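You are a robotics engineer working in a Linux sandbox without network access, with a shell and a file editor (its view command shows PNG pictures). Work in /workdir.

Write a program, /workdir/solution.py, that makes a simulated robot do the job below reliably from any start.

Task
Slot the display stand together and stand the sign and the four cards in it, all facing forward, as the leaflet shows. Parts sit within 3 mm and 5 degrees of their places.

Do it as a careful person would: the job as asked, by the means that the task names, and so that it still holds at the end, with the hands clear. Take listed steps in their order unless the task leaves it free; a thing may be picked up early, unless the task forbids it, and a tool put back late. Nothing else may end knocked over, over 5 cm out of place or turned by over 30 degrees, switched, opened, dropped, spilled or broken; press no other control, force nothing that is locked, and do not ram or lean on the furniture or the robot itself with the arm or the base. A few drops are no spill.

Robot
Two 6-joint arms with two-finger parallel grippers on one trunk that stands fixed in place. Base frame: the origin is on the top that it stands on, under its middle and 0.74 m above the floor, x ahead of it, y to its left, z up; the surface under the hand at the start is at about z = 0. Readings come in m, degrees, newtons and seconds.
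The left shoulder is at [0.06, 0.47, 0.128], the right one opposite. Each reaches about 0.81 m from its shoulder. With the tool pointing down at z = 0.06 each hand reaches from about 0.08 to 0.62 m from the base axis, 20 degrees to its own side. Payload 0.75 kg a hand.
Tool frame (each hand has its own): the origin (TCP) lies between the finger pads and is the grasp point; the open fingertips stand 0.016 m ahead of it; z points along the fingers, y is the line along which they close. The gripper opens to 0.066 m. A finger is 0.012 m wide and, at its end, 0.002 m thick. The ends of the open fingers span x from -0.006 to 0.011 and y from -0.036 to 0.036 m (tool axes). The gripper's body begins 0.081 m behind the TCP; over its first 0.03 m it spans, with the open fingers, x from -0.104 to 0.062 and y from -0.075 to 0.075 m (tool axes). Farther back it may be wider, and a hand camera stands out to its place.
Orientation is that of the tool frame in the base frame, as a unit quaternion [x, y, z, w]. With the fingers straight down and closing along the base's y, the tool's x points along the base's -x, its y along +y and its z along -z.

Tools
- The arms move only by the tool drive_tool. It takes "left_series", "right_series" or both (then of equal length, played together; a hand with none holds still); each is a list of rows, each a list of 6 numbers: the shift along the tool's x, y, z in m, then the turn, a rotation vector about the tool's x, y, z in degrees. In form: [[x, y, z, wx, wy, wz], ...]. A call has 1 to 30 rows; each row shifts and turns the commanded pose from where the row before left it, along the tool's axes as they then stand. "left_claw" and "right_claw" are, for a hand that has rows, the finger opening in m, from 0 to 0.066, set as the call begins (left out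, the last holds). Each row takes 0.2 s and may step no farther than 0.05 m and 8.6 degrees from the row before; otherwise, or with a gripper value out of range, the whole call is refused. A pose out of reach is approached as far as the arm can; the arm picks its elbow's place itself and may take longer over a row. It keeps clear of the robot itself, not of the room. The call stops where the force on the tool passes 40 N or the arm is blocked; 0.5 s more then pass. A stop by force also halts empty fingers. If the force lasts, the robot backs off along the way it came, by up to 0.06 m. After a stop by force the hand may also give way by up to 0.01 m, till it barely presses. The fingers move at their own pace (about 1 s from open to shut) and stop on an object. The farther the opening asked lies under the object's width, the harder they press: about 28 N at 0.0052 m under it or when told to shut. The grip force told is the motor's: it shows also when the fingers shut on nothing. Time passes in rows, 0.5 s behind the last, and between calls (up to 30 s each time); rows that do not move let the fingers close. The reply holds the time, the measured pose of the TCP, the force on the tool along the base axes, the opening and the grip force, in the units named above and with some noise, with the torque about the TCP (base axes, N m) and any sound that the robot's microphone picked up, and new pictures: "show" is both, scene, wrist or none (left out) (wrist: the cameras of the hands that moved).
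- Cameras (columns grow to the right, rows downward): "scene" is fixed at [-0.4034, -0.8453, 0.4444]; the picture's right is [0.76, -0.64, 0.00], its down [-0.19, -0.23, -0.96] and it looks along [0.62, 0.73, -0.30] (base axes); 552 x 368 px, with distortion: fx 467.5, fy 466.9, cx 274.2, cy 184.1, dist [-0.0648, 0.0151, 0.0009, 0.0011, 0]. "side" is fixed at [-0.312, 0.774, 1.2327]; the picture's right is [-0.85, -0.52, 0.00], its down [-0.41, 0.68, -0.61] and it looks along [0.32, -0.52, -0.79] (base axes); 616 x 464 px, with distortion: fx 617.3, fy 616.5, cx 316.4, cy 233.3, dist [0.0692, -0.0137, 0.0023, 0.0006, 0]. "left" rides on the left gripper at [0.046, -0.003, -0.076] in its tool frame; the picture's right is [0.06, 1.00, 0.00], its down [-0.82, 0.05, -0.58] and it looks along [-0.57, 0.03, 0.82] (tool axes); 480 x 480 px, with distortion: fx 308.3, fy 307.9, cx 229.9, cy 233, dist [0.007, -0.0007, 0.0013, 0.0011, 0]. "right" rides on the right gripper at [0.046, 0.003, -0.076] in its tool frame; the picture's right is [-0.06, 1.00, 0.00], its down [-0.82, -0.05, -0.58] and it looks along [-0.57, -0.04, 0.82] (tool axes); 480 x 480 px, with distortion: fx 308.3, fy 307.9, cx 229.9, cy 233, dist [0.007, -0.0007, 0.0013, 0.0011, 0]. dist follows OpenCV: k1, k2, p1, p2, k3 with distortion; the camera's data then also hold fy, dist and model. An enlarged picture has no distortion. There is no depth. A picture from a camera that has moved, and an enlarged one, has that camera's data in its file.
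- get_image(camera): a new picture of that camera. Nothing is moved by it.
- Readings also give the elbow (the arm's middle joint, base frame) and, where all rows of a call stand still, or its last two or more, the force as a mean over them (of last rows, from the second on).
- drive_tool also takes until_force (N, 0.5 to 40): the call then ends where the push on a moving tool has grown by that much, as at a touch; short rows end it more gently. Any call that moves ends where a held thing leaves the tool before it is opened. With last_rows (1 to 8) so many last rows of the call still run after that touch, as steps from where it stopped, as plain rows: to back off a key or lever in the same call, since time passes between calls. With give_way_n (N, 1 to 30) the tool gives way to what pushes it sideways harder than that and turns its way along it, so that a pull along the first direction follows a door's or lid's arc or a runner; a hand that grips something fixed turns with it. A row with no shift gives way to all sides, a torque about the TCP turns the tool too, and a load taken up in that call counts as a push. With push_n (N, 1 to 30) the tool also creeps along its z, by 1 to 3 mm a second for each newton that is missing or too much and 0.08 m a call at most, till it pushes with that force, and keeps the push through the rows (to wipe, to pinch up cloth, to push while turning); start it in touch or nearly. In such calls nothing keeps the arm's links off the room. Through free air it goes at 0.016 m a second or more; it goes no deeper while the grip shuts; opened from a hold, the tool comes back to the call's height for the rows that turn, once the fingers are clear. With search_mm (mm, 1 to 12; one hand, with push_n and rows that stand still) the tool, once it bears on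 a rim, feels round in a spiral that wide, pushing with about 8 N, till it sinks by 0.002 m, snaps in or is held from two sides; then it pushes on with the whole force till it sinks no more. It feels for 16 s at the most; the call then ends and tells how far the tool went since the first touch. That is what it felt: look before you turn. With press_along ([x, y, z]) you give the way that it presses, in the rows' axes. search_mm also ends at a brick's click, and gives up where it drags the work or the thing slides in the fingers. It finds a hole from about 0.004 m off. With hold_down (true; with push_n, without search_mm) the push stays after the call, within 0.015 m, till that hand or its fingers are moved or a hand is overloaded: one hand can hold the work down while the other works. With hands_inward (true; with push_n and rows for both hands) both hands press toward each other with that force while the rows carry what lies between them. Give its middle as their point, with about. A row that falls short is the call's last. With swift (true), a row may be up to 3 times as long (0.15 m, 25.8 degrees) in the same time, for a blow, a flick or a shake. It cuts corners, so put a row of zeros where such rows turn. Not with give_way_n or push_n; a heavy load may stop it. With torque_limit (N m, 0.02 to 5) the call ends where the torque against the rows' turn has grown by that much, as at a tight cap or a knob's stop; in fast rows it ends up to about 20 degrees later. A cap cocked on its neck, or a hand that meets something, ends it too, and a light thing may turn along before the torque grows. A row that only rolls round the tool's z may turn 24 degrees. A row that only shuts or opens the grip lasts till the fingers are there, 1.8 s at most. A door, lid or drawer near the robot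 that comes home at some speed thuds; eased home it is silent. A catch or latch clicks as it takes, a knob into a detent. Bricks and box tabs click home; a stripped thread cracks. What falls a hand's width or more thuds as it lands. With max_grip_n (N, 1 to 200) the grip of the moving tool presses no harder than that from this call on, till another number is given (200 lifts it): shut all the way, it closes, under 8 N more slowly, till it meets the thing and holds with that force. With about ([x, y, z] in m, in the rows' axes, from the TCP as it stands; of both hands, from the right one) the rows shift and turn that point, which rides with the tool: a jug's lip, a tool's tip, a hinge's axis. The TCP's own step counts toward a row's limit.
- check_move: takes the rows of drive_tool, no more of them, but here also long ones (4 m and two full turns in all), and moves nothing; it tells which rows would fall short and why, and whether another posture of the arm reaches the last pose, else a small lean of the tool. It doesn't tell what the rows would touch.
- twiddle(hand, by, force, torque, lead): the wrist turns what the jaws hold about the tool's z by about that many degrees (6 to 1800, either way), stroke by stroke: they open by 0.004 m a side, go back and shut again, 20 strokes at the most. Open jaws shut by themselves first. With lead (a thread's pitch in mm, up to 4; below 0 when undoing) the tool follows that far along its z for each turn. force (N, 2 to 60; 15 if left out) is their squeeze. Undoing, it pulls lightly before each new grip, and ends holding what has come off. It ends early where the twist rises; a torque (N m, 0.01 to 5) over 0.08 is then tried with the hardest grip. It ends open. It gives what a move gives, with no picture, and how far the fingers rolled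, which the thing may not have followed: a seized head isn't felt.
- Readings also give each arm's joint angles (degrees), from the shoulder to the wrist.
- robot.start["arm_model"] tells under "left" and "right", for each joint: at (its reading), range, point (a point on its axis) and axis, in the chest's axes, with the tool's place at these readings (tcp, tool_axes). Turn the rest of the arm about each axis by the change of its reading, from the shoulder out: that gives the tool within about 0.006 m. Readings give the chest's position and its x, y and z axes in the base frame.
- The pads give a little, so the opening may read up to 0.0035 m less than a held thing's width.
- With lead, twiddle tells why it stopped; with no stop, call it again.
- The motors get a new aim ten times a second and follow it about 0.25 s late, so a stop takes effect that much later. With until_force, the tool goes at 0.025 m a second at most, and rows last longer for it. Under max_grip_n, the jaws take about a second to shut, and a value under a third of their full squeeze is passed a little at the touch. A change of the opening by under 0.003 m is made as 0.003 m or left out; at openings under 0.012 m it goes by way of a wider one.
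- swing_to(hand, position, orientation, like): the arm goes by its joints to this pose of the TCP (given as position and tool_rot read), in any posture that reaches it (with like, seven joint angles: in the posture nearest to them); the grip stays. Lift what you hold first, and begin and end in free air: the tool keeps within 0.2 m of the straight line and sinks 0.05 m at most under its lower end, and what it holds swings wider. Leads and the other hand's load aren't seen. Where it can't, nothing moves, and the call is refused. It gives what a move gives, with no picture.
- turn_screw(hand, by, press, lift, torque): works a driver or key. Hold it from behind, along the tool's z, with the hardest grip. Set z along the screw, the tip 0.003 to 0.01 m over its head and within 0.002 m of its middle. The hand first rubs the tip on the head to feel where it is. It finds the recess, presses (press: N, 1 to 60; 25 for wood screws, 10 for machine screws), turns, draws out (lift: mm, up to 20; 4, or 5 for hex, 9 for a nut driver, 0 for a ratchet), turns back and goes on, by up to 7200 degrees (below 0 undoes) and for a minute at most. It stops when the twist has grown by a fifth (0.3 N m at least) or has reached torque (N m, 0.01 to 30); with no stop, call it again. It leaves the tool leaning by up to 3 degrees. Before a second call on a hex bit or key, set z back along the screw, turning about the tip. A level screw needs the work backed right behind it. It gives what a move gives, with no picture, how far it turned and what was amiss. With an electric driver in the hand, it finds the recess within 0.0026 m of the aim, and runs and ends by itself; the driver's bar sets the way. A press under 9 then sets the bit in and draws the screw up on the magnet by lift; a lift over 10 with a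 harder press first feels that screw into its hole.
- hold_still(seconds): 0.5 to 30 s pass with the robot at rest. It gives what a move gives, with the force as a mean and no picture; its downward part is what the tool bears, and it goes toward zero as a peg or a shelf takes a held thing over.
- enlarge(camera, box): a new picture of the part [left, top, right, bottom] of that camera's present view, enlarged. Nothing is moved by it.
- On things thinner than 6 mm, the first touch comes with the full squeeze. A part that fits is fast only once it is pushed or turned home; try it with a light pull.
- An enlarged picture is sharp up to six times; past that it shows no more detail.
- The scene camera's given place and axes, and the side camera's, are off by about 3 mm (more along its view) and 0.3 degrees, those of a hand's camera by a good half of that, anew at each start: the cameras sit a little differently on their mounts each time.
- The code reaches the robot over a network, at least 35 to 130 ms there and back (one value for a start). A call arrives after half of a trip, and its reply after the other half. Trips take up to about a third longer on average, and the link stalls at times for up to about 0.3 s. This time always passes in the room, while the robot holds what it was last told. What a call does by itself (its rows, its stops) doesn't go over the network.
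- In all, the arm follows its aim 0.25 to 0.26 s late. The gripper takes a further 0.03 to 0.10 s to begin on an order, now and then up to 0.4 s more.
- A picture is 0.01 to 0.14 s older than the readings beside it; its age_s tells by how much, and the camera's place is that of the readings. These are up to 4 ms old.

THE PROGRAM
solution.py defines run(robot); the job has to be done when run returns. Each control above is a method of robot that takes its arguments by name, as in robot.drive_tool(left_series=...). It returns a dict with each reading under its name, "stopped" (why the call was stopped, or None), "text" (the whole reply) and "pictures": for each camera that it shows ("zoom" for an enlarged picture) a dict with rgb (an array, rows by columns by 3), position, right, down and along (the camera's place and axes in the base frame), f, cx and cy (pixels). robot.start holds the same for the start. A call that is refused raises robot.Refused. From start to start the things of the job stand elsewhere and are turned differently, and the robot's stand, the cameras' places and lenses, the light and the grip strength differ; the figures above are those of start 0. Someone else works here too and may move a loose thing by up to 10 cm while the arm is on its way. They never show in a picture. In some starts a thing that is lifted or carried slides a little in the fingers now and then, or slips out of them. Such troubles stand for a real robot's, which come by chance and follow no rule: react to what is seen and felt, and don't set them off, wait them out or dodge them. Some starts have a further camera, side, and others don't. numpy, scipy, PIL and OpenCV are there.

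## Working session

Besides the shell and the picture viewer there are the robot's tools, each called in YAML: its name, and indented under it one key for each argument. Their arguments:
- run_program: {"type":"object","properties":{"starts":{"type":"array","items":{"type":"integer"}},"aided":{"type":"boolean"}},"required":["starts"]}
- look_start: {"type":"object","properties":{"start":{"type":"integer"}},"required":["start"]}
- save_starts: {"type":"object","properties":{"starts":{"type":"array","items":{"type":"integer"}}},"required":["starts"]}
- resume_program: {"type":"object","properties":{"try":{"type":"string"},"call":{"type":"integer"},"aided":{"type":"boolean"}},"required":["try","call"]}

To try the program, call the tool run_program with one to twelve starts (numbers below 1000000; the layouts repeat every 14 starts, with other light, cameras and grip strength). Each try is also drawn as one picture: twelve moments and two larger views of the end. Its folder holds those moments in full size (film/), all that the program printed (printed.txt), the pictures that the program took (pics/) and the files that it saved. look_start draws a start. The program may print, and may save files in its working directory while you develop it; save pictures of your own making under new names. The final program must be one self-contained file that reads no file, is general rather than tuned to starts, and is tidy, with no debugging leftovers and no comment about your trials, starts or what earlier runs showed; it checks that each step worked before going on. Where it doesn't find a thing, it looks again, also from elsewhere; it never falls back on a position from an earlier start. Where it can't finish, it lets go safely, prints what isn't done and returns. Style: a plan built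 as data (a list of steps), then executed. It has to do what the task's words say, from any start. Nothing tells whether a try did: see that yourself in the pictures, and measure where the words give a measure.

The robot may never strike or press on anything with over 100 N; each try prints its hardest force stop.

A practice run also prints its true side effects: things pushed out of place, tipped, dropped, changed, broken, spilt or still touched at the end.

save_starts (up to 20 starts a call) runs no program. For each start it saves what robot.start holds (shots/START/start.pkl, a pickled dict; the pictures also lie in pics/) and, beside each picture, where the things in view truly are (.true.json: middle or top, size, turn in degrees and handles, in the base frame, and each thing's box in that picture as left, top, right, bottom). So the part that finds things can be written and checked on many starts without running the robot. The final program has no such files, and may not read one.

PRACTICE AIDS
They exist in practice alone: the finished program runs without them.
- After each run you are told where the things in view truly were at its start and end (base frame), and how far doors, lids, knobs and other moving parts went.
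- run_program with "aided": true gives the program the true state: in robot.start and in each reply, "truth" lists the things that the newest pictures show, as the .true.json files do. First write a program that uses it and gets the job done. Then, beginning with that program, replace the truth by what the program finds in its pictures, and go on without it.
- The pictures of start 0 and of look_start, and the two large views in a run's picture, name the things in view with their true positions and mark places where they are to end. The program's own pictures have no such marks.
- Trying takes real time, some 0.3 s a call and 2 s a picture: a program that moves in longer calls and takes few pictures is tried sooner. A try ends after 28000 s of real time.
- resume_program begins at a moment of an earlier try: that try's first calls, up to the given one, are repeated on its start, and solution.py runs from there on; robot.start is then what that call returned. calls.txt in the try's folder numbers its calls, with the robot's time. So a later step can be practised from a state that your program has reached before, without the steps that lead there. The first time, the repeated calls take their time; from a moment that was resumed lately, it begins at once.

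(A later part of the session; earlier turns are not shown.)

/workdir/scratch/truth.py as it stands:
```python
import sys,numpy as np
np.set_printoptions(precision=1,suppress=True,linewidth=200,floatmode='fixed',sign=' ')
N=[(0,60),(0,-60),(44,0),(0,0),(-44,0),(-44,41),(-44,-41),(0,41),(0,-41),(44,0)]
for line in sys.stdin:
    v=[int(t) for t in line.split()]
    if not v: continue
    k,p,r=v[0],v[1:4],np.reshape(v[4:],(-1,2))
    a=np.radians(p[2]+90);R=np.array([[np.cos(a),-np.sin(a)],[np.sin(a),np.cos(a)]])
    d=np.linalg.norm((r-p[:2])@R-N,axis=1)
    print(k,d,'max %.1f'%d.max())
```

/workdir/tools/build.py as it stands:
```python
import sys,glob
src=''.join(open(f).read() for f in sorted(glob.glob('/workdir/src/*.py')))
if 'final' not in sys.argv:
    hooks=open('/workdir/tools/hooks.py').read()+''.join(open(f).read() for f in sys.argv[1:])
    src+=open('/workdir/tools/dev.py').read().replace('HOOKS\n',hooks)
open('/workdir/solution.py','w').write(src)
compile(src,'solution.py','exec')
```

View /workdir/runs/034_start120/film.png

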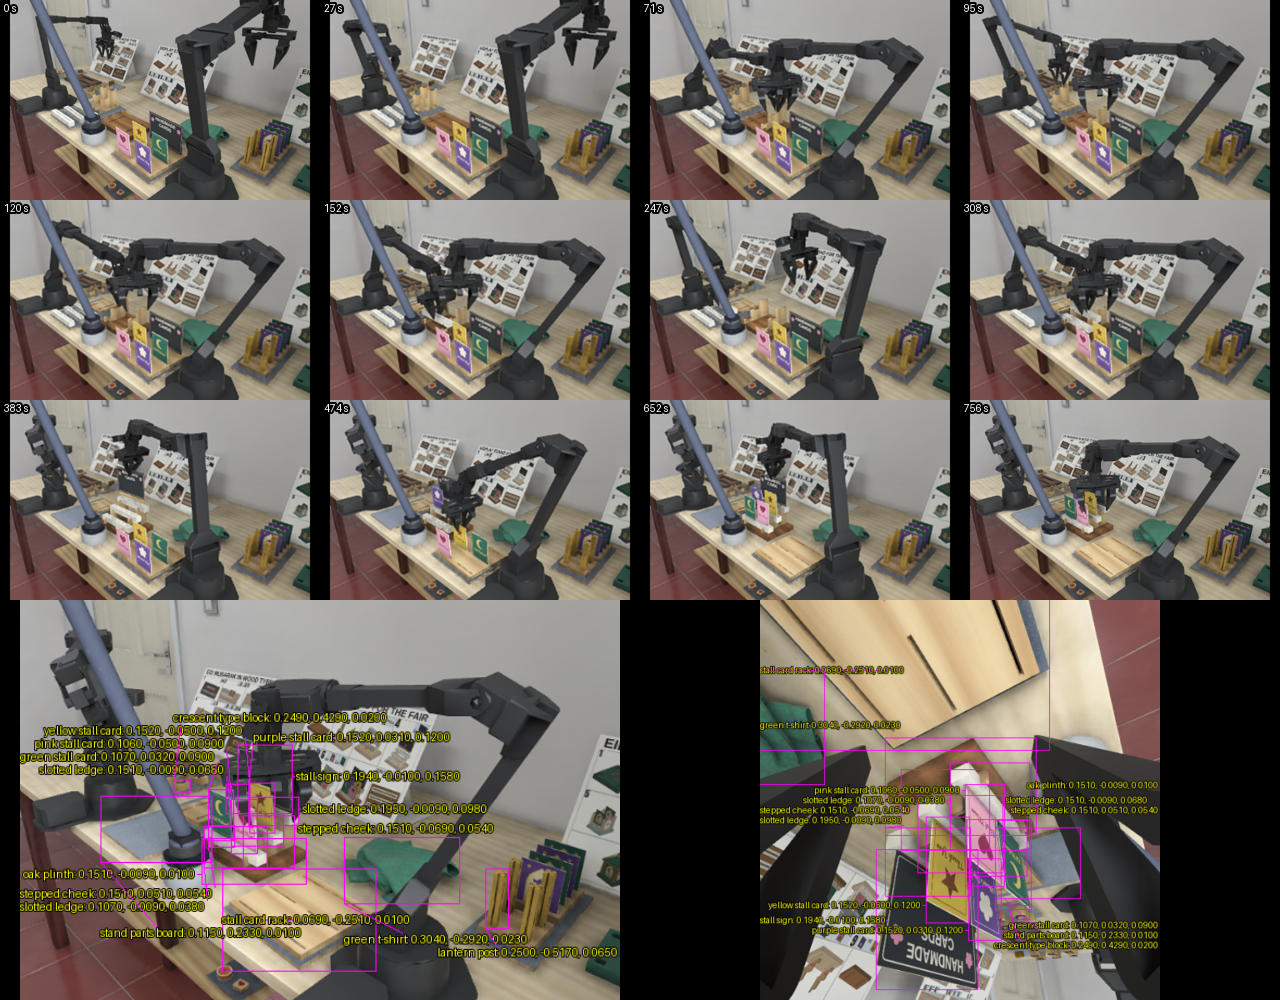

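run_program:
  starts: [128,129,4711,20482,77773,130904,250005,384206,500017,655358,812349,999990]

```text
start 128: the program ran to its end; ended at 782 s after 517 calls; force stops 0; side effects: none; picture: runs/035_start128/film.png
truly, at the start (base frame, m): oak plinth middle [0.14, 0.015, 0.01], turned -96.0 degrees; stepped cheek middle [0.211, 0.293, 0.054], turned -86.0 degrees; stepped cheek middle [0.216, 0.223, 0.054], turned -86.0 degrees; slotted ledge middle [0.002, 0.248, 0.019], turned -85.0 degrees; slotted ledge middle [0.058, 0.247, 0.019], turned -88.0 degrees; slotted ledge middle [0.114, 0.247, 0.019], turned -84.0 degrees; green stall card middle [0.07, -0.305, 0.061], turned -92.0 degrees; pink stall card middle [0.004, -0.197, 0.061], turned -92.0 degrees; purple stall card middle [0.0, -0.303, 0.061], turned -92.0 degrees; yellow stall card middle [0.074, -0.199, 0.061], turned -92.0 degrees; stall sign middle [0.146, -0.255, 0.069], turned -92.0 degrees; letter i type block middle [0.377, 0.495, 0.02], turned -98.0 degrees; letter b type block middle [0.377, 0.429, 0.02], turned -96.0 degrees; brass wedge middle [0.441, 0.495, 0.018], turned -95.0 degrees; letter m type block middle [0.313, 0.495, 0.02], turned -87.0 degrees; type board middle [0.345, 0.462, 0.004], turned -90.0 degrees
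truly, at the end (base frame, m): oak plinth middle [0.14, 0.015, 0.01], turned -96.0 degrees; stepped cheek middle [0.146, 0.075, 0.054], turned -96.0 degrees; stepped cheek middle [0.133, -0.045, 0.054], turned -96.0 degrees; slotted ledge middle [0.183, 0.011, 0.098], turned -96.0 degrees; slotted ledge middle [0.139, 0.015, 0.068], turned -96.0 degrees; slotted ledge middle [0.095, 0.02, 0.038], turned -96.0 degrees; green stall card middle [0.1, 0.061, 0.09], turned -96.0 degrees; pink stall card middle [0.091, -0.021, 0.09], turned -96.0 degrees; purple stall card middle [0.144, 0.055, 0.12], turned -96.0 degrees; yellow stall card middle [0.135, -0.027, 0.12], turned -96.0 degrees; stall sign middle [0.182, 0.011, 0.158], turned -96.0 degrees; stall card rack middle [0.073, -0.254, 0.01], turned -92.0 degrees; stand parts board middle [0.134, 0.253, 0.01], turned -86.0 degrees; green t-shirt middle [0.304, -0.292, 0.023], its own corners (two of the hem, then the upper outer ends) [[0.215, -0.312, 0.002], [0.285, -0.371, 0.015], [0.359, -0.38, 0.011], [0.269, -0.191, 0.001]], the middle of its top edge [0.411, -0.325, 0.014], 24% lying open; lantern post middle [0.25, -0.517, 0.065], turned -90.0 degrees; crescent type block middle [0.249, 0.429, 0.02], turned -86.0 degrees
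middle ledge, attempt 1: the middle ledge is not where it was
The stand is together, with the sign and the four cards in it.

start 129: the program ran to its end; ended at 654 s after 486 calls; force stops 0; side effects: none; picture: runs/035_start129/film.png
truly, at the start (base frame, m): oak plinth middle [0.179, 0.002, 0.01], turned -87.0 degrees; stepped cheek middle [0.191, 0.281, 0.054], turned -86.0 degrees; stepped cheek middle [0.196, 0.211, 0.054], turned -86.0 degrees; slotted ledge middle [-0.018, 0.236, 0.019], turned -85.0 degrees; slotted ledge middle [0.038, 0.236, 0.019], turned -88.0 degrees; slotted ledge middle [0.094, 0.235, 0.019], turned -85.0 degrees; green stall card middle [0.072, -0.312, 0.061], turned -93.0 degrees; pink stall card middle [0.007, -0.202, 0.061], turned -93.0 degrees; purple stall card middle [0.002, -0.308, 0.061], turned -93.0 degrees; yellow stall card middle [0.077, -0.206, 0.061], turned -93.0 degrees; stall sign middle [0.148, -0.262, 0.069], turned -93.0 degrees; letter i type block middle [0.377, 0.495, 0.02], turned -98.0 degrees; letter b type block middle [0.377, 0.429, 0.02], turned -96.0 degrees; brass wedge middle [0.441, 0.495, 0.018], turned -95.0 degrees; letter m type block middle [0.313, 0.495, 0.02], turned -87.0 degrees; type board middle [0.345, 0.462, 0.004], turned -90.0 degrees
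truly, at the end (base frame, m): oak plinth middle [0.179, 0.002, 0.01], turned -87.0 degrees; stepped cheek middle [0.175, 0.062, 0.054], turned -87.0 degrees; stepped cheek middle [0.182, -0.058, 0.054], turned -87.0 degrees; slotted ledge middle [0.223, 0.004, 0.098], turned -87.0 degrees; slotted ledge middle [0.178, 0.001, 0.068], turned -87.0 degrees; slotted ledge middle [0.134, 0.0, 0.038], turned -87.0 degrees; green stall card middle [0.132, 0.04, 0.09], turned -87.0 degrees; pink stall card middle [0.137, -0.041, 0.09], turned -87.0 degrees; purple stall card middle [0.176, 0.043, 0.12], turned -87.0 degrees; yellow stall card middle [0.181, -0.04, 0.12], turned -87.0 degrees; stall sign middle [0.223, 0.003, 0.158], turned -87.0 degrees; stall card rack middle [0.076, -0.26, 0.01], turned -93.0 degrees; stand parts board middle [0.114, 0.241, 0.01], turned -86.0 degrees; green t-shirt middle [0.304, -0.292, 0.023], its own corners (two of the hem, then the upper outer ends) [[0.215, -0.312, 0.002], [0.285, -0.371, 0.015], [0.359, -0.38, 0.011], [0.269, -0.191, 0.001]], the middle of its top edge [0.411, -0.325, 0.014], 24% lying open; lantern post middle [0.25, -0.517, 0.065], turned -90.0 degrees; crescent type block middle [0.249, 0.429, 0.02], turned -86.0 degrees
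The stand is together, with the sign and the four cards in it.

start 4711: the program ran to its end; ended at 593 s after 417 calls; force stops 0; side effects: none; picture: runs/035_start4711/film.png
truly, at the start (base frame, m): oak plinth middle [0.165, -0.013, 0.01], turned -89.0 degrees; stepped cheek middle [0.209, 0.27, 0.054], turned -94.0 degrees; stepped cheek middle [0.204, 0.2, 0.054], turned -94.0 degrees; slotted ledge middle [-0.005, 0.253, 0.019], turned -93.0 degrees; slotted ledge middle [0.051, 0.245, 0.019], turned -96.0 degrees; slotted ledge middle [0.106, 0.238, 0.019], turned -92.0 degrees; green stall card middle [0.081, -0.311, 0.061], turned -97.0 degrees; pink stall card middle [0.024, -0.198, 0.061], turned -97.0 degrees; purple stall card middle [0.012, -0.303, 0.061], turned -97.0 degrees; yellow stall card middle [0.094, -0.206, 0.061], turned -97.0 degrees; stall sign middle [0.16, -0.268, 0.069], turned -97.0 degrees; letter i type block middle [0.377, 0.495, 0.02], turned -98.0 degrees; letter b type block middle [0.377, 0.429, 0.02], turned -96.0 degrees; brass wedge middle [0.441, 0.495, 0.018], turned -95.0 degrees; letter m type block middle [0.313, 0.495, 0.02], turned -87.0 degrees; letter a type block middle [0.313, 0.429, 0.02], turned -93.0 degrees
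truly, at the end (base frame, m): oak plinth middle [0.165, -0.013, 0.01], turned -89.0 degrees; stepped cheek middle [0.164, 0.047, 0.054], turned -89.0 degrees; stepped cheek middle [0.167, -0.073, 0.054], turned -89.0 degrees; slotted ledge middle [0.21, -0.012, 0.098], turned -89.0 degrees; slotted ledge middle [0.166, -0.013, 0.068], turned -89.0 degrees; slotted ledge middle [0.122, -0.014, 0.038], turned -89.0 degrees; green stall card middle [0.121, 0.028, 0.09], turned -89.0 degrees; pink stall card middle [0.122, -0.054, 0.09], turned -89.0 degrees; purple stall card middle [0.165, 0.029, 0.12], turned -89.0 degrees; yellow stall card middle [0.167, -0.053, 0.12], turned -89.0 degrees; stall sign middle [0.209, -0.012, 0.158], turned -89.0 degrees; stall card rack middle [0.088, -0.26, 0.01], turned -97.0 degrees; stand parts board middle [0.127, 0.24, 0.01], turned -94.0 degrees; green t-shirt middle [0.304, -0.292, 0.023], its own corners (two of the hem, then the upper outer ends) [[0.215, -0.312, 0.002], [0.285, -0.371, 0.015], [0.359, -0.38, 0.011], [0.269, -0.191, 0.001]], the middle of its top edge [0.411, -0.325, 0.014], 24% lying open; lantern post middle [0.25, -0.517, 0.065], turned -90.0 degrees; lantern post middle [0.305, -0.517, 0.065], turned -90.0 degrees
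The stand is together, with the sign and the four cards in it.

start 20482: the program ran to its end; ended at 610 s after 408 calls; force stops 0; side effects: none; picture: runs/035_start20482/film.png
truly, at the start (base frame, m): oak plinth middle [0.183, -0.013, 0.01], turned -104.0 degrees; stepped cheek middle [0.191, 0.271, 0.054], turned -87.0 degrees; stepped cheek middle [0.195, 0.201, 0.054], turned -87.0 degrees; slotted ledge middle [-0.019, 0.23, 0.019], turned -86.0 degrees; slotted ledge middle [0.037, 0.228, 0.019], turned -89.0 degrees; slotted ledge middle [0.093, 0.227, 0.019], turned -86.0 degrees; green stall card middle [0.077, -0.311, 0.061], turned -96.0 degrees; pink stall card middle [0.019, -0.198, 0.061], turned -96.0 degrees; purple stall card middle [0.008, -0.304, 0.061], turned -96.0 degrees; yellow stall card middle [0.089, -0.206, 0.061], turned -96.0 degrees; stall sign middle [0.156, -0.267, 0.069], turned -96.0 degrees; letter i type block middle [0.377, 0.495, 0.02], turned -98.0 degrees; letter b type block middle [0.377, 0.429, 0.02], turned -96.0 degrees; brass wedge middle [0.441, 0.495, 0.018], turned -95.0 degrees; letter m type block middle [0.313, 0.495, 0.02], turned -87.0 degrees; letter a type block middle [0.313, 0.429, 0.02], turned -93.0 degrees
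truly, at the end (base frame, m): oak plinth middle [0.183, -0.014, 0.01], turned -104.0 degrees; stepped cheek middle [0.198, 0.044, 0.054], turned -104.0 degrees; stepped cheek middle [0.169, -0.072, 0.054], turned -104.0 degrees; slotted ledge middle [0.226, -0.025, 0.098], turned -104.0 degrees; slotted ledge middle [0.183, -0.014, 0.068], turned -104.0 degrees; slotted ledge middle [0.14, -0.004, 0.038], turned -104.0 degrees; green stall card middle [0.15, 0.036, 0.09], turned -104.0 degrees; pink stall card middle [0.13, -0.044, 0.09], turned -104.0 degrees; purple stall card middle [0.193, 0.025, 0.12], turned -104.0 degrees; yellow stall card middle [0.174, -0.054, 0.12], turned -104.0 degrees; stall sign middle [0.227, -0.025, 0.158], turned -104.0 degrees; stall card rack middle [0.085, -0.26, 0.01], turned -96.0 degrees; stand parts board middle [0.113, 0.231, 0.01], turned -87.0 degrees; green t-shirt middle [0.304, -0.292, 0.023], its own corners (two of the hem, then the upper outer ends) [[0.215, -0.312, 0.002], [0.285, -0.371, 0.015], [0.359, -0.38, 0.011], [0.269, -0.191, 0.001]], the middle of its top edge [0.411, -0.325, 0.014], 24% lying open; lantern post middle [0.25, -0.517, 0.065], turned -90.0 degrees; lantern post middle [0.305, -0.517, 0.065], turned -90.0 degrees
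middle ledge, attempt 1: the middle ledge is not where it was
The stand is together, with the sign and the four cards in it.

start 77773: the program ran to its end; ended at 879 s after 618 calls; force stops 1, the hardest at 51 N; side effects: none; picture: runs/035_start77773/film.png
truly, at the start (base frame, m): oak plinth middle [0.179, 0.002, 0.01], turned -87.0 degrees; stepped cheek middle [0.191, 0.281, 0.054], turned -86.0 degrees; stepped cheek middle [0.195, 0.211, 0.054], turned -86.0 degrees; slotted ledge middle [-0.019, 0.236, 0.019], turned -85.0 degrees; slotted ledge middle [0.038, 0.236, 0.019], turned -88.0 degrees; slotted ledge middle [0.094, 0.235, 0.019], turned -85.0 degrees; green stall card middle [0.072, -0.312, 0.061], turned -93.0 degrees; pink stall card middle [0.007, -0.202, 0.061], turned -93.0 degrees; purple stall card middle [0.002, -0.308, 0.061], turned -93.0 degrees; yellow stall card middle [0.077, -0.206, 0.061], turned -93.0 degrees; stall sign middle [0.148, -0.262, 0.069], turned -93.0 degrees; lantern post middle [0.305, -0.517, 0.065], turned -90.0 degrees; display stand leaflet middle [0.548, 0.059, 0.133], turned -90.0 degrees; green t-shirt middle [0.304, -0.292, 0.023], its own corners (two of the hem, then the upper outer ends) [[0.215, -0.312, 0.002], [0.285, -0.371, 0.015], [0.359, -0.38, 0.011], [0.269, -0.191, 0.001]], the middle of its top edge [0.411, -0.325, 0.014], 24% lying open; lantern post middle [0.25, -0.517, 0.065], turned -90.0 degrees; purple lantern panel middle [0.356, -0.545, 0.057], turned -90.0 degrees
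truly, at the end (base frame, m): oak plinth middle [0.179, 0.002, 0.01], turned -87.0 degrees; stepped cheek middle [0.176, 0.062, 0.054], turned -87.0 degrees; stepped cheek middle [0.182, -0.057, 0.054], turned -87.0 degrees; slotted ledge middle [0.223, 0.005, 0.098], turned -87.0 degrees; slotted ledge middle [0.179, 0.003, 0.068], turned -87.0 degrees; slotted ledge middle [0.135, 0.0, 0.038], turned -87.0 degrees; green stall card middle [0.133, 0.041, 0.09], turned -87.0 degrees; pink stall card middle [0.138, -0.04, 0.09], turned -87.0 degrees; purple stall card middle [0.176, 0.044, 0.12], turned -87.0 degrees; yellow stall card middle [0.181, -0.038, 0.12], turned -87.0 degrees; stall sign middle [0.221, 0.005, 0.158], turned -87.0 degrees; stall card rack middle [0.077, -0.26, 0.01], turned -93.0 degrees; stand parts board middle [0.113, 0.241, 0.01], turned -86.0 degrees; green t-shirt middle [0.304, -0.292, 0.023], its own corners (two of the hem, then the upper outer ends) [[0.215, -0.312, 0.002], [0.285, -0.371, 0.015], [0.359, -0.38, 0.011], [0.269, -0.191, 0.001]], the middle of its top edge [0.411, -0.325, 0.014], 24% lying open; lantern post middle [0.25, -0.517, 0.065], turned -90.0 degrees; crescent type block middle [0.249, 0.429, 0.02], turned -86.0 degrees
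front ledge, attempt 1: stopped in row 4 (left hand): the force on the tool passed its limit at 51 N (the readings are from after the stop); the commanded pose is now the measured one
The stand is together, with the sign and the four cards in it.

start 130904: the program ran to its end; ended at 532 s after 377 calls; force stops 0; side effects: none; picture: runs/035_start130904/film.png
truly, at the start (base frame, m): oak plinth middle [0.164, -0.014, 0.01], turned -82.0 degrees; stepped cheek middle [0.191, 0.269, 0.054], turned -89.0 degrees; stepped cheek middle [0.192, 0.199, 0.054], turned -89.0 degrees; slotted ledge middle [-0.021, 0.235, 0.019], turned -88.0 degrees; slotted ledge middle [0.035, 0.232, 0.019], turned -91.0 degrees; slotted ledge middle [0.091, 0.229, 0.019], turned -88.0 degrees; green stall card middle [0.061, -0.304, 0.061], turned -94.0 degrees; pink stall card middle [-0.001, -0.193, 0.061], turned -94.0 degrees; purple stall card middle [-0.009, -0.299, 0.061], turned -94.0 degrees; yellow stall card middle [0.069, -0.198, 0.061], turned -94.0 degrees; stall sign middle [0.138, -0.257, 0.069], turned -94.0 degrees; letter i type block middle [0.377, 0.495, 0.02], turned -98.0 degrees; letter b type block middle [0.377, 0.429, 0.02], turned -96.0 degrees; brass wedge middle [0.441, 0.495, 0.018], turned -95.0 degrees; letter m type block middle [0.313, 0.495, 0.02], turned -87.0 degrees; letter a type block middle [0.313, 0.429, 0.02], turned -93.0 degrees
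truly, at the end (base frame, m): oak plinth middle [0.164, -0.014, 0.01], turned -82.0 degrees; stepped cheek middle [0.156, 0.046, 0.054], turned -83.0 degrees; stepped cheek middle [0.171, -0.073, 0.054], turned -83.0 degrees; slotted ledge middle [0.207, -0.008, 0.098], turned -83.0 degrees; slotted ledge middle [0.164, -0.014, 0.068], turned -83.0 degrees; slotted ledge middle [0.12, -0.019, 0.038], turned -83.0 degrees; green stall card middle [0.114, 0.022, 0.09], turned -83.0 degrees; pink stall card middle [0.125, -0.06, 0.09], turned -83.0 degrees; purple stall card middle [0.159, 0.028, 0.12], turned -83.0 degrees; yellow stall card middle [0.169, -0.054, 0.12], turned -83.0 degrees; stall sign middle [0.208, -0.008, 0.158], turned -83.0 degrees; stall card rack middle [0.066, -0.252, 0.01], turned -94.0 degrees; stand parts board middle [0.111, 0.233, 0.01], turned -89.0 degrees; green t-shirt middle [0.304, -0.292, 0.023], its own corners (two of the hem, then the upper outer ends) [[0.215, -0.312, 0.002], [0.285, -0.371, 0.015], [0.359, -0.38, 0.011], [0.269, -0.191, 0.001]], the middle of its top edge [0.411, -0.325, 0.014], 24% lying open; lantern post middle [0.25, -0.517, 0.065], turned -90.0 degrees; lantern post middle [0.305, -0.517, 0.065], turned -90.0 degrees
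The stand is together, with the sign and the four cards in it.

start 250005: the program ran to its end; ended at 654 s after 446 calls; force stops 0; side effects: none; picture: runs/035_start250005/film.png
truly, at the start (base frame, m): oak plinth middle [0.165, -0.013, 0.01], turned -89.0 degrees; stepped cheek middle [0.209, 0.27, 0.054], turned -94.0 degrees; stepped cheek middle [0.204, 0.2, 0.054], turned -94.0 degrees; slotted ledge middle [-0.005, 0.253, 0.019], turned -93.0 degrees; slotted ledge middle [0.051, 0.245, 0.019], turned -96.0 degrees; slotted ledge middle [0.107, 0.238, 0.019], turned -92.0 degrees; green stall card middle [0.081, -0.311, 0.061], turned -97.0 degrees; pink stall card middle [0.024, -0.198, 0.061], turned -97.0 degrees; purple stall card middle [0.011, -0.303, 0.061], turned -97.0 degrees; yellow stall card middle [0.094, -0.206, 0.061], turned -97.0 degrees; stall sign middle [0.16, -0.268, 0.069], turned -97.0 degrees; lantern post middle [0.305, -0.517, 0.065], turned -90.0 degrees; letter i type block middle [0.377, 0.495, 0.02], turned -98.0 degrees; lantern post middle [0.25, -0.517, 0.065], turned -90.0 degrees; letter b type block middle [0.377, 0.429, 0.02], turned -96.0 degrees; purple lantern panel middle [0.356, -0.545, 0.057], turned -90.0 degrees
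truly, at the end (base frame, m): oak plinth middle [0.165, -0.012, 0.01], turned -89.0 degrees; stepped cheek middle [0.163, 0.049, 0.054], turned -89.0 degrees; stepped cheek middle [0.166, -0.071, 0.054], turned -89.0 degrees; slotted ledge middle [0.208, -0.011, 0.098], turned -89.0 degrees; slotted ledge middle [0.165, -0.011, 0.068], turned -89.0 degrees; slotted ledge middle [0.12, -0.012, 0.038], turned -89.0 degrees; green stall card middle [0.12, 0.03, 0.09], turned -89.0 degrees; pink stall card middle [0.122, -0.053, 0.09], turned -89.0 degrees; purple stall card middle [0.164, 0.03, 0.12], turned -89.0 degrees; yellow stall card middle [0.166, -0.052, 0.12], turned -89.0 degrees; stall sign middle [0.207, -0.011, 0.158], turned -89.0 degrees; stall card rack middle [0.089, -0.259, 0.01], turned -97.0 degrees; stand parts board middle [0.127, 0.241, 0.01], turned -94.0 degrees; green t-shirt middle [0.304, -0.292, 0.023], its own corners (two of the hem, then the upper outer ends) [[0.215, -0.312, 0.002], [0.285, -0.371, 0.015], [0.359, -0.38, 0.011], [0.269, -0.191, 0.001]], the middle of its top edge [0.411, -0.325, 0.014], 24% lying open; lantern post middle [0.25, -0.517, 0.065], turned -90.0 degrees; lantern post middle [0.305, -0.517, 0.065], turned -90.0 degrees
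The stand is together, with the sign and the four cards in it.

start 384206: the program ran to its end; ended at 556 s after 402 calls; force stops 0; side effects: none; picture: runs/035_start384206/film.png
truly, at the start (base frame, m): oak plinth middle [0.164, -0.014, 0.01], turned -82.0 degrees; stepped cheek middle [0.191, 0.269, 0.054], turned -89.0 degrees; stepped cheek middle [0.192, 0.199, 0.054], turned -89.0 degrees; slotted ledge middle [-0.021, 0.235, 0.019], turned -88.0 degrees; slotted ledge middle [0.035, 0.232, 0.019], turned -91.0 degrees; slotted ledge middle [0.091, 0.229, 0.019], turned -88.0 degrees; green stall card middle [0.061, -0.304, 0.061], turned -94.0 degrees; pink stall card middle [-0.001, -0.193, 0.061], turned -94.0 degrees; purple stall card middle [-0.009, -0.299, 0.061], turned -94.0 degrees; yellow stall card middle [0.069, -0.198, 0.061], turned -94.0 degrees; stall sign middle [0.138, -0.257, 0.069], turned -94.0 degrees; lantern post middle [0.305, -0.517, 0.065], turned -90.0 degrees; lantern post middle [0.25, -0.517, 0.065], turned -90.0 degrees; letter i type block middle [0.377, 0.495, 0.02], turned -98.0 degrees; letter b type block middle [0.377, 0.429, 0.02], turned -96.0 degrees; brass wedge middle [0.441, 0.495, 0.018], turned -95.0 degrees
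truly, at the end (base frame, m): oak plinth middle [0.164, -0.014, 0.01], turned -82.0 degrees; stepped cheek middle [0.156, 0.045, 0.054], turned -82.0 degrees; stepped cheek middle [0.171, -0.074, 0.054], turned -82.0 degrees; slotted ledge middle [0.208, -0.009, 0.098], turned -82.0 degrees; slotted ledge middle [0.164, -0.014, 0.068], turned -82.0 degrees; slotted ledge middle [0.12, -0.02, 0.038], turned -82.0 degrees; green stall card middle [0.114, 0.021, 0.09], turned -82.0 degrees; pink stall card middle [0.126, -0.06, 0.09], turned -82.0 degrees; purple stall card middle [0.158, 0.027, 0.12], turned -83.0 degrees; yellow stall card middle [0.169, -0.055, 0.12], turned -82.0 degrees; stall sign middle [0.209, -0.009, 0.158], turned -82.0 degrees; stall card rack middle [0.067, -0.253, 0.01], turned -94.0 degrees; stand parts board middle [0.111, 0.233, 0.01], turned -89.0 degrees; green t-shirt middle [0.304, -0.292, 0.023], its own corners (two of the hem, then the upper outer ends) [[0.215, -0.312, 0.002], [0.285, -0.371, 0.015], [0.359, -0.38, 0.011], [0.269, -0.191, 0.001]], the middle of its top edge [0.411, -0.325, 0.014], 24% lying open; lantern post middle [0.25, -0.517, 0.065], turned -90.0 degrees; lantern post middle [0.305, -0.517, 0.065], turned -90.0 degrees
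The stand is together, with the sign and the four cards in it.

start 500017: the program ran to its end; ended at 694 s after 485 calls; force stops 0; side effects: none; picture: runs/035_start500017/film.png
truly, at the start (base frame, m): oak plinth middle [0.165, -0.013, 0.01], turned -89.0 degrees; stepped cheek middle [0.209, 0.27, 0.054], turned -94.0 degrees; stepped cheek middle [0.204, 0.2, 0.054], turned -94.0 degrees; slotted ledge middle [-0.005, 0.253, 0.019], turned -93.0 degrees; slotted ledge middle [0.051, 0.245, 0.019], turned -96.0 degrees; slotted ledge middle [0.106, 0.238, 0.019], turned -92.0 degrees; green stall card middle [0.081, -0.311, 0.061], turned -97.0 degrees; pink stall card middle [0.024, -0.198, 0.061], turned -97.0 degrees; purple stall card middle [0.012, -0.303, 0.061], turned -97.0 degrees; yellow stall card middle [0.094, -0.206, 0.061], turned -97.0 degrees; stall sign middle [0.16, -0.268, 0.069], turned -97.0 degrees; lantern post middle [0.305, -0.517, 0.065], turned -90.0 degrees; lantern post middle [0.25, -0.517, 0.065], turned -90.0 degrees; purple lantern panel middle [0.356, -0.545, 0.057], turned -90.0 degrees; lantern post middle [0.305, -0.573, 0.065], turned -90.0 degrees; green lantern panel middle [0.39, -0.545, 0.057], turned -90.0 degrees
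truly, at the end (base frame, m): oak plinth middle [0.165, -0.011, 0.01], turned -89.0 degrees; stepped cheek middle [0.163, 0.049, 0.054], turned -89.0 degrees; stepped cheek middle [0.165, -0.071, 0.054], turned -89.0 degrees; slotted ledge middle [0.208, -0.011, 0.098], turned -89.0 degrees; slotted ledge middle [0.164, -0.011, 0.068], turned -89.0 degrees; slotted ledge middle [0.12, -0.011, 0.038], turned -89.0 degrees; green stall card middle [0.119, 0.03, 0.09], turned -89.0 degrees; pink stall card middle [0.121, -0.052, 0.09], turned -89.0 degrees; purple stall card middle [0.163, 0.03, 0.12], turned -89.0 degrees; yellow stall card middle [0.165, -0.052, 0.12], turned -89.0 degrees; stall sign middle [0.209, -0.011, 0.158], turned -89.0 degrees; stall card rack middle [0.089, -0.259, 0.01], turned -97.0 degrees; stand parts board middle [0.127, 0.24, 0.01], turned -94.0 degrees; green t-shirt middle [0.304, -0.292, 0.023], its own corners (two of the hem, then the upper outer ends) [[0.215, -0.312, 0.002], [0.285, -0.371, 0.015], [0.359, -0.38, 0.011], [0.269, -0.191, 0.001]], the middle of its top edge [0.411, -0.325, 0.014], 24% lying open; lantern post middle [0.25, -0.517, 0.065], turned -90.0 degrees; crescent type block middle [0.249, 0.429, 0.02], turned -86.0 degrees
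The stand is together, with the sign and the four cards in it.

start 655358: the program ran to its end; ended at 520 s after 389 calls; force stops 0; side effects: none; picture: runs/035_start655358/film.png
truly, at the start (base frame, m): oak plinth middle [0.164, -0.014, 0.01], turned -82.0 degrees; stepped cheek middle [0.191, 0.269, 0.054], turned -89.0 degrees; stepped cheek middle [0.192, 0.199, 0.054], turned -89.0 degrees; slotted ledge middle [-0.021, 0.235, 0.019], turned -88.0 degrees; slotted ledge middle [0.035, 0.232, 0.019], turned -91.0 degrees; slotted ledge middle [0.091, 0.229, 0.019], turned -88.0 degrees; green stall card middle [0.061, -0.304, 0.061], turned -94.0 degrees; pink stall card middle [-0.001, -0.193, 0.061], turned -94.0 degrees; purple stall card middle [-0.009, -0.299, 0.061], turned -94.0 degrees; yellow stall card middle [0.069, -0.198, 0.061], turned -94.0 degrees; stall sign middle [0.138, -0.257, 0.069], turned -94.0 degrees; lantern post middle [0.305, -0.517, 0.065], turned -90.0 degrees; green t-shirt middle [0.304, -0.292, 0.023], its own corners (two of the hem, then the upper outer ends) [[0.215, -0.312, 0.002], [0.285, -0.371, 0.015], [0.359, -0.38, 0.011], [0.269, -0.191, 0.001]], the middle of its top edge [0.411, -0.325, 0.014], 24% lying open; lantern post middle [0.25, -0.517, 0.065], turned -90.0 degrees; purple lantern panel middle [0.356, -0.545, 0.057], turned -90.0 degrees; display stand leaflet middle [0.508, 0.079, 0.133], turned -84.0 degrees
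truly, at the end (base frame, m): oak plinth middle [0.163, -0.013, 0.01], turned -83.0 degrees; stepped cheek middle [0.155, 0.047, 0.054], turned -83.0 degrees; stepped cheek middle [0.171, -0.072, 0.054], turned -83.0 degrees; slotted ledge middle [0.207, -0.007, 0.098], turned -83.0 degrees; slotted ledge middle [0.163, -0.013, 0.068], turned -83.0 degrees; slotted ledge middle [0.119, -0.018, 0.038], turned -83.0 degrees; green stall card middle [0.113, 0.023, 0.09], turned -83.0 degrees; pink stall card middle [0.124, -0.059, 0.09], turned -82.0 degrees; purple stall card middle [0.157, 0.028, 0.12], turned -83.0 degrees; yellow stall card middle [0.168, -0.054, 0.12], turned -83.0 degrees; stall sign middle [0.207, -0.006, 0.158], turned -83.0 degrees; stall card rack middle [0.066, -0.253, 0.01], turned -94.0 degrees; stand parts board middle [0.111, 0.233, 0.01], turned -89.0 degrees; green t-shirt middle [0.304, -0.292, 0.023], its own corners (two of the hem, then the upper outer ends) [[0.215, -0.312, 0.002], [0.285, -0.371, 0.015], [0.359, -0.38, 0.011], [0.269, -0.191, 0.001]], the middle of its top edge [0.411, -0.325, 0.014], 24% lying open; lantern post middle [0.25, -0.517, 0.065], turned -90.0 degrees; crescent type block middle [0.249, 0.429, 0.02], turned -86.0 degrees
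The stand is together, with the sign and the four cards in it.

start 812349: the program ran to its end; ended at 861 s after 633 calls; force stops 0; side effects: none; picture: runs/035_start812349/film.png
truly, at the start (base frame, m): oak plinth middle [0.197, 0.001, 0.01], turned -83.0 degrees; stepped cheek middle [0.198, 0.288, 0.054], turned -90.0 degrees; stepped cheek middle [0.198, 0.218, 0.054], turned -90.0 degrees; slotted ledge middle [-0.014, 0.259, 0.019], turned -89.0 degrees; slotted ledge middle [0.042, 0.254, 0.019], turned -92.0 degrees; slotted ledge middle [0.098, 0.25, 0.019], turned -89.0 degrees; green stall card middle [0.088, -0.299, 0.061], turned -88.0 degrees; pink stall card middle [0.015, -0.195, 0.061], turned -88.0 degrees; purple stall card middle [0.018, -0.301, 0.061], turned -88.0 degrees; yellow stall card middle [0.085, -0.193, 0.061], turned -88.0 degrees; stall sign middle [0.16, -0.244, 0.069], turned -88.0 degrees; letter i type block middle [0.377, 0.495, 0.02], turned -98.0 degrees; letter b type block middle [0.377, 0.429, 0.02], turned -96.0 degrees; brass wedge middle [0.441, 0.495, 0.018], turned -95.0 degrees; green t-shirt middle [0.304, -0.292, 0.023], its own corners (two of the hem, then the upper outer ends) [[0.215, -0.312, 0.002], [0.285, -0.371, 0.015], [0.359, -0.38, 0.011], [0.269, -0.191, 0.001]], the middle of its top edge [0.411, -0.325, 0.014], 24% lying open; letter m type block middle [0.313, 0.495, 0.02], turned -87.0 degrees
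truly, at the end (base frame, m): oak plinth middle [0.197, 0.003, 0.01], turned -83.0 degrees; stepped cheek middle [0.19, 0.063, 0.054], turned -83.0 degrees; stepped cheek middle [0.205, -0.056, 0.054], turned -83.0 degrees; slotted ledge middle [0.242, 0.009, 0.098], turned -83.0 degrees; slotted ledge middle [0.198, 0.003, 0.068], turned -83.0 degrees; slotted ledge middle [0.154, -0.003, 0.038], turned -83.0 degrees; green stall card middle [0.149, 0.039, 0.09], turned -83.0 degrees; pink stall card middle [0.159, -0.044, 0.09], turned -83.0 degrees; purple stall card middle [0.193, 0.044, 0.12], turned -83.0 degrees; yellow stall card middle [0.203, -0.037, 0.12], turned -83.0 degrees; stall sign middle [0.243, 0.008, 0.158], turned -83.0 degrees; stall card rack middle [0.09, -0.247, 0.01], turned -88.0 degrees; stand parts board middle [0.118, 0.254, 0.01], turned -90.0 degrees; green t-shirt middle [0.304, -0.292, 0.023], its own corners (two of the hem, then the upper outer ends) [[0.215, -0.312, 0.002], [0.285, -0.371, 0.015], [0.359, -0.38, 0.011], [0.269, -0.191, 0.001]], the middle of its top edge [0.411, -0.325, 0.014], 24% lying open; lantern post middle [0.25, -0.517, 0.065], turned -90.0 degrees; crescent type block middle [0.249, 0.429, 0.02], turned -86.0 degrees
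The stand is together, with the sign and the four cards in it.

start 999990: the program ran to its end; ended at 494 s after 342 calls; force stops 0; side effects: none; picture: runs/035_start999990/film.png
truly, at the start (base frame, m): oak plinth middle [0.138, -0.006, 0.01], turned -88.0 degrees; stepped cheek middle [0.205, 0.275, 0.054], turned -88.0 degrees; stepped cheek middle [0.208, 0.205, 0.054], turned -88.0 degrees; slotted ledge middle [-0.006, 0.235, 0.019], turned -87.0 degrees; slotted ledge middle [0.051, 0.234, 0.019], turned -90.0 degrees; slotted ledge middle [0.107, 0.232, 0.019], turned -86.0 degrees; green stall card middle [0.065, -0.299, 0.061], turned -100.0 degrees; pink stall card middle [0.013, -0.183, 0.061], turned -100.0 degrees; purple stall card middle [-0.004, -0.288, 0.061], turned -100.0 degrees; yellow stall card middle [0.082, -0.195, 0.061], turned -100.0 degrees; stall sign middle [0.146, -0.26, 0.069], turned -100.0 degrees; lantern post middle [0.305, -0.517, 0.065], turned -90.0 degrees; lantern post middle [0.25, -0.517, 0.065], turned -90.0 degrees; lantern post middle [0.305, -0.573, 0.065], turned -90.0 degrees; purple lantern panel middle [0.356, -0.545, 0.057], turned -90.0 degrees; lantern post middle [0.25, -0.573, 0.065], turned -90.0 degrees
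truly, at the end (base frame, m): oak plinth middle [0.138, -0.005, 0.01], turned -88.0 degrees; stepped cheek middle [0.136, 0.055, 0.054], turned -88.0 degrees; stepped cheek middle [0.141, -0.065, 0.054], turned -88.0 degrees; slotted ledge middle [0.182, -0.003, 0.098], turned -88.0 degrees; slotted ledge middle [0.139, -0.004, 0.068], turned -88.0 degrees; slotted ledge middle [0.095, -0.007, 0.038], turned -88.0 degrees; green stall card middle [0.093, 0.035, 0.09], turned -87.0 degrees; pink stall card middle [0.097, -0.048, 0.09], turned -87.0 degrees; purple stall card middle [0.137, 0.037, 0.12], turned -88.0 degrees; yellow stall card middle [0.14, -0.045, 0.12], turned -88.0 degrees; stall sign middle [0.183, -0.002, 0.158], turned -88.0 degrees; stall card rack middle [0.076, -0.247, 0.01], turned -99.0 degrees; stand parts board middle [0.127, 0.237, 0.01], turned -88.0 degrees; green t-shirt middle [0.304, -0.292, 0.023], its own corners (two of the hem, then the upper outer ends) [[0.215, -0.312, 0.002], [0.285, -0.371, 0.015], [0.359, -0.38, 0.011], [0.269, -0.191, 0.001]], the middle of its top edge [0.411, -0.325, 0.014], 24% lying open; lantern post middle [0.25, -0.517, 0.065], turned -90.0 degrees; crescent type block middle [0.249, 0.429, 0.02], turned -86.0 degrees
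The stand is together, with the sign and the four cards in it.
```

```bash
cd /workdir; python3 scratch/truth.py <<'E'
128 140 15 -96 146 75 133 -45 183 11 139 15 95 20 100 61 91 -21 144 55 135 -27 182 11
129 179 2 -87 175 62 182 -58 223 4 178 1 134 0 132 40 137 -41 176 43 181 -40 223 3
4711 165 -13 -89 164 47 167 -73 210 -12 166 -13 122 -14 121 28 122 -54 165 29 167 -53 209 -12
20482 183 -14 -104 198 44 169 -72 226 -25 183 -14 140 -4 150 36 130 -44 193 25 174 -54 227 -25
77773 179 2 -87 176 62 182 -57 223 5 179 3 135 0 133 41 138 -40 176 44 181 -38 221 5
130904 164 -14 -82 156 46 171 -73 207 -8 164 -14 120 -19 114 22 125 -60 159 28 169 -54 208 -8
250005 165 -12 -89 163 49 166 -71 208 -11 165 -11 120 -12 120 30 122 -53 164 30 166 -52 207 -11
384206 164 -14 -82 156 45 171 -74 208 -9 164 -14 120 -20 114 21 126 -60 158 27 169 -55 209 -9
500017 165 -11 -89 163 49 165 -71 208 -11 164 -11 120 -11 119 30 121 -52 163 30 165 -52 209 -11
655358 163 -13 -83 155 47 171 -72 207 -7 163 -13 119 -18 113 23 124 -59 157 28 168 -54 207 -6
812349 197 3 -83 190 63 205 -56 242 9 198 3 154 -3 149 39 159 -44 193 44 203 -37 243 8
999990 138 -5 -88 136 55 141 -65 182 -3 139 -4 95 -7 93 35 97 -48 137 37 140 -45 183 -2
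E
cp solution.py old/final1.py; sed -n 1,200p runs/035_start77773/calls.txt | cut -c1-140 | sed -n 55,110p
```

```text
128 [ 0.4  0.8  1.0  1.0  1.3  0.8  1.0  0.8  1.4  1.9] max 1.9
129 [ 0.9  0.2  0.3  1.4  1.1  1.1  0.3  0.9  1.1  1.3] max 1.4
4711 [ 0.0  1.0  1.0  1.0  1.0  1.0  0.8  1.2  1.6  0.2] max 1.6
20482 [ 0.5  0.6  0.5  0.0  0.7  0.5  0.9  0.8  0.9  1.4] max 1.4
77773 [ 0.2  0.9  0.7  1.0  0.3  0.4  1.5  1.4  1.0  2.1] max 2.1
130904 [ 0.7  1.4  0.6  0.0  1.2  1.7  1.3  1.6  0.9  0.4] max 1.7
250005 [ 1.4  1.0  1.0  1.0  1.3  1.8  0.8  1.0  1.0  2.0] max 2.0
384206 [ 0.5  1.5  1.2  0.0  0.4  0.9  0.7  0.5  0.8  1.8] max 1.8
500017 [ 1.0  1.0  1.3  1.0  1.3  1.5  1.0  1.3  0.7  0.8] max 1.5
655358 [ 0.8  0.9  0.7  0.0  0.5  1.5  0.3  1.0  0.3  1.7] max 1.7
812349 [ 0.5  0.9  1.5  1.0  0.9  0.9  1.2  1.0  1.2  2.4] max 2.4
999990 [ 0.1  0.9  0.5  1.4  1.1  0.7  1.6  1.1  1.1  1.8] max 1.8
55 104.9 s drive_tool
56 106.4 s drive_tool
57 106.5 s enlarge
58 106.7 s enlarge
59 109.0 s drive_tool
60 110.1 s drive_tool
61 111.1 s drive_tool
62 112.2 s drive_tool
63 113.2 s drive_tool
64 114.3 s drive_tool
65 115.8 s drive_tool
66 116.8 s drive_tool
67 117.8 s drive_tool
68 119.3 s drive_tool
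69 121.2 s drive_tool
70 121.3 s enlarge
71 121.5 s enlarge
72 124.2 s drive_tool
73 126.7 s drive_tool
74 126.8 s enlarge
75 127.0 s enlarge
76 132.4 s drive_tool
77 134.1 s drive_tool
78 134.2 s enlarge
79 137.1 s drive_tool
80 138.5 s drive_tool
81 140.1 s drive_tool
82 142.1 s drive_tool
83 145.0 s drive_tool
84 146.6 s drive_tool
85 146.8 s enlarge
86 146.9 s enlarge
87 165.0 s drive_tool
88 165.1 s enlarge
89 165.3 s enlarge
90 185.2 s drive_tool
91 185.3 s enlarge
92 187.7 s drive_tool
93 189.1 s drive_tool
94 190.9 s drive_tool
95 192.6 s drive_tool
96 194.7 s drive_tool
97 198.4 s drive_tool
98 198.6 s enlarge
99 198.7 s enlarge
100 201.6 s drive_tool
101 202.7 s drive_tool
102 203.7 s drive_tool
103 205.8 s drive_tool
104 206.0 s enlarge
105 206.1 s enlarge
106 208.5 s drive_tool
107 209.6 s drive_tool
108 210.6 s drive_tool
109 211.6 s drive_tool
110 212.7 s drive_tool
```

View /workdir/runs/035_start77773/film.png

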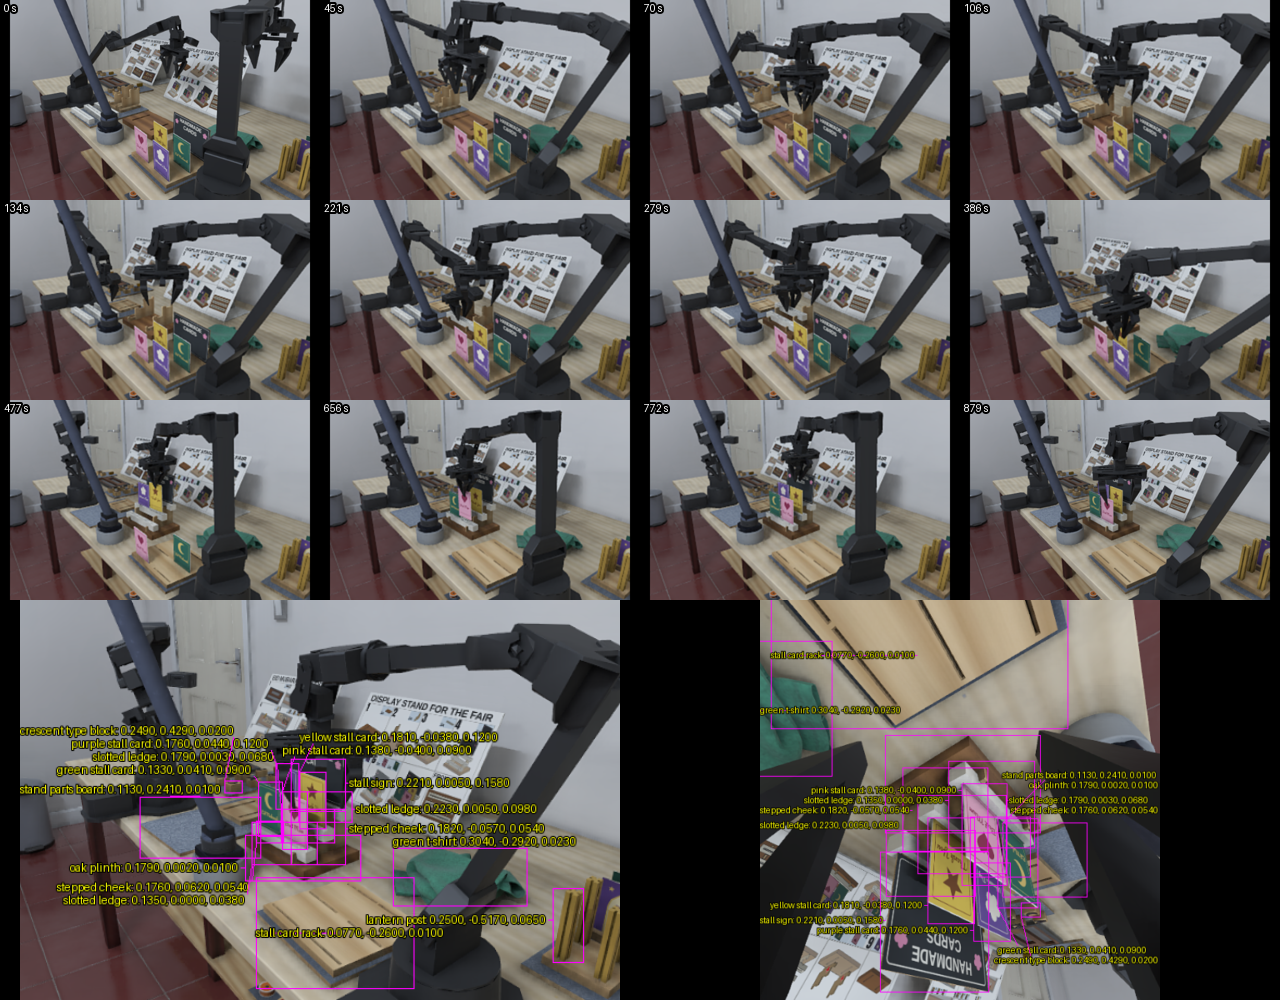

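```bash
cd /workdir; python3 tools/build.py; ls runs/035_start77773/pics | sed -n 14,26p
```

```text
008_zoom.png
011_zoom.json
011_zoom.png
014_zoom.json
014_zoom.png
017_zoom.json
017_zoom.png
019_zoom.json
019_zoom.png
022_zoom.json
022_zoom.png
032_zoom.json
032_zoom.png
```

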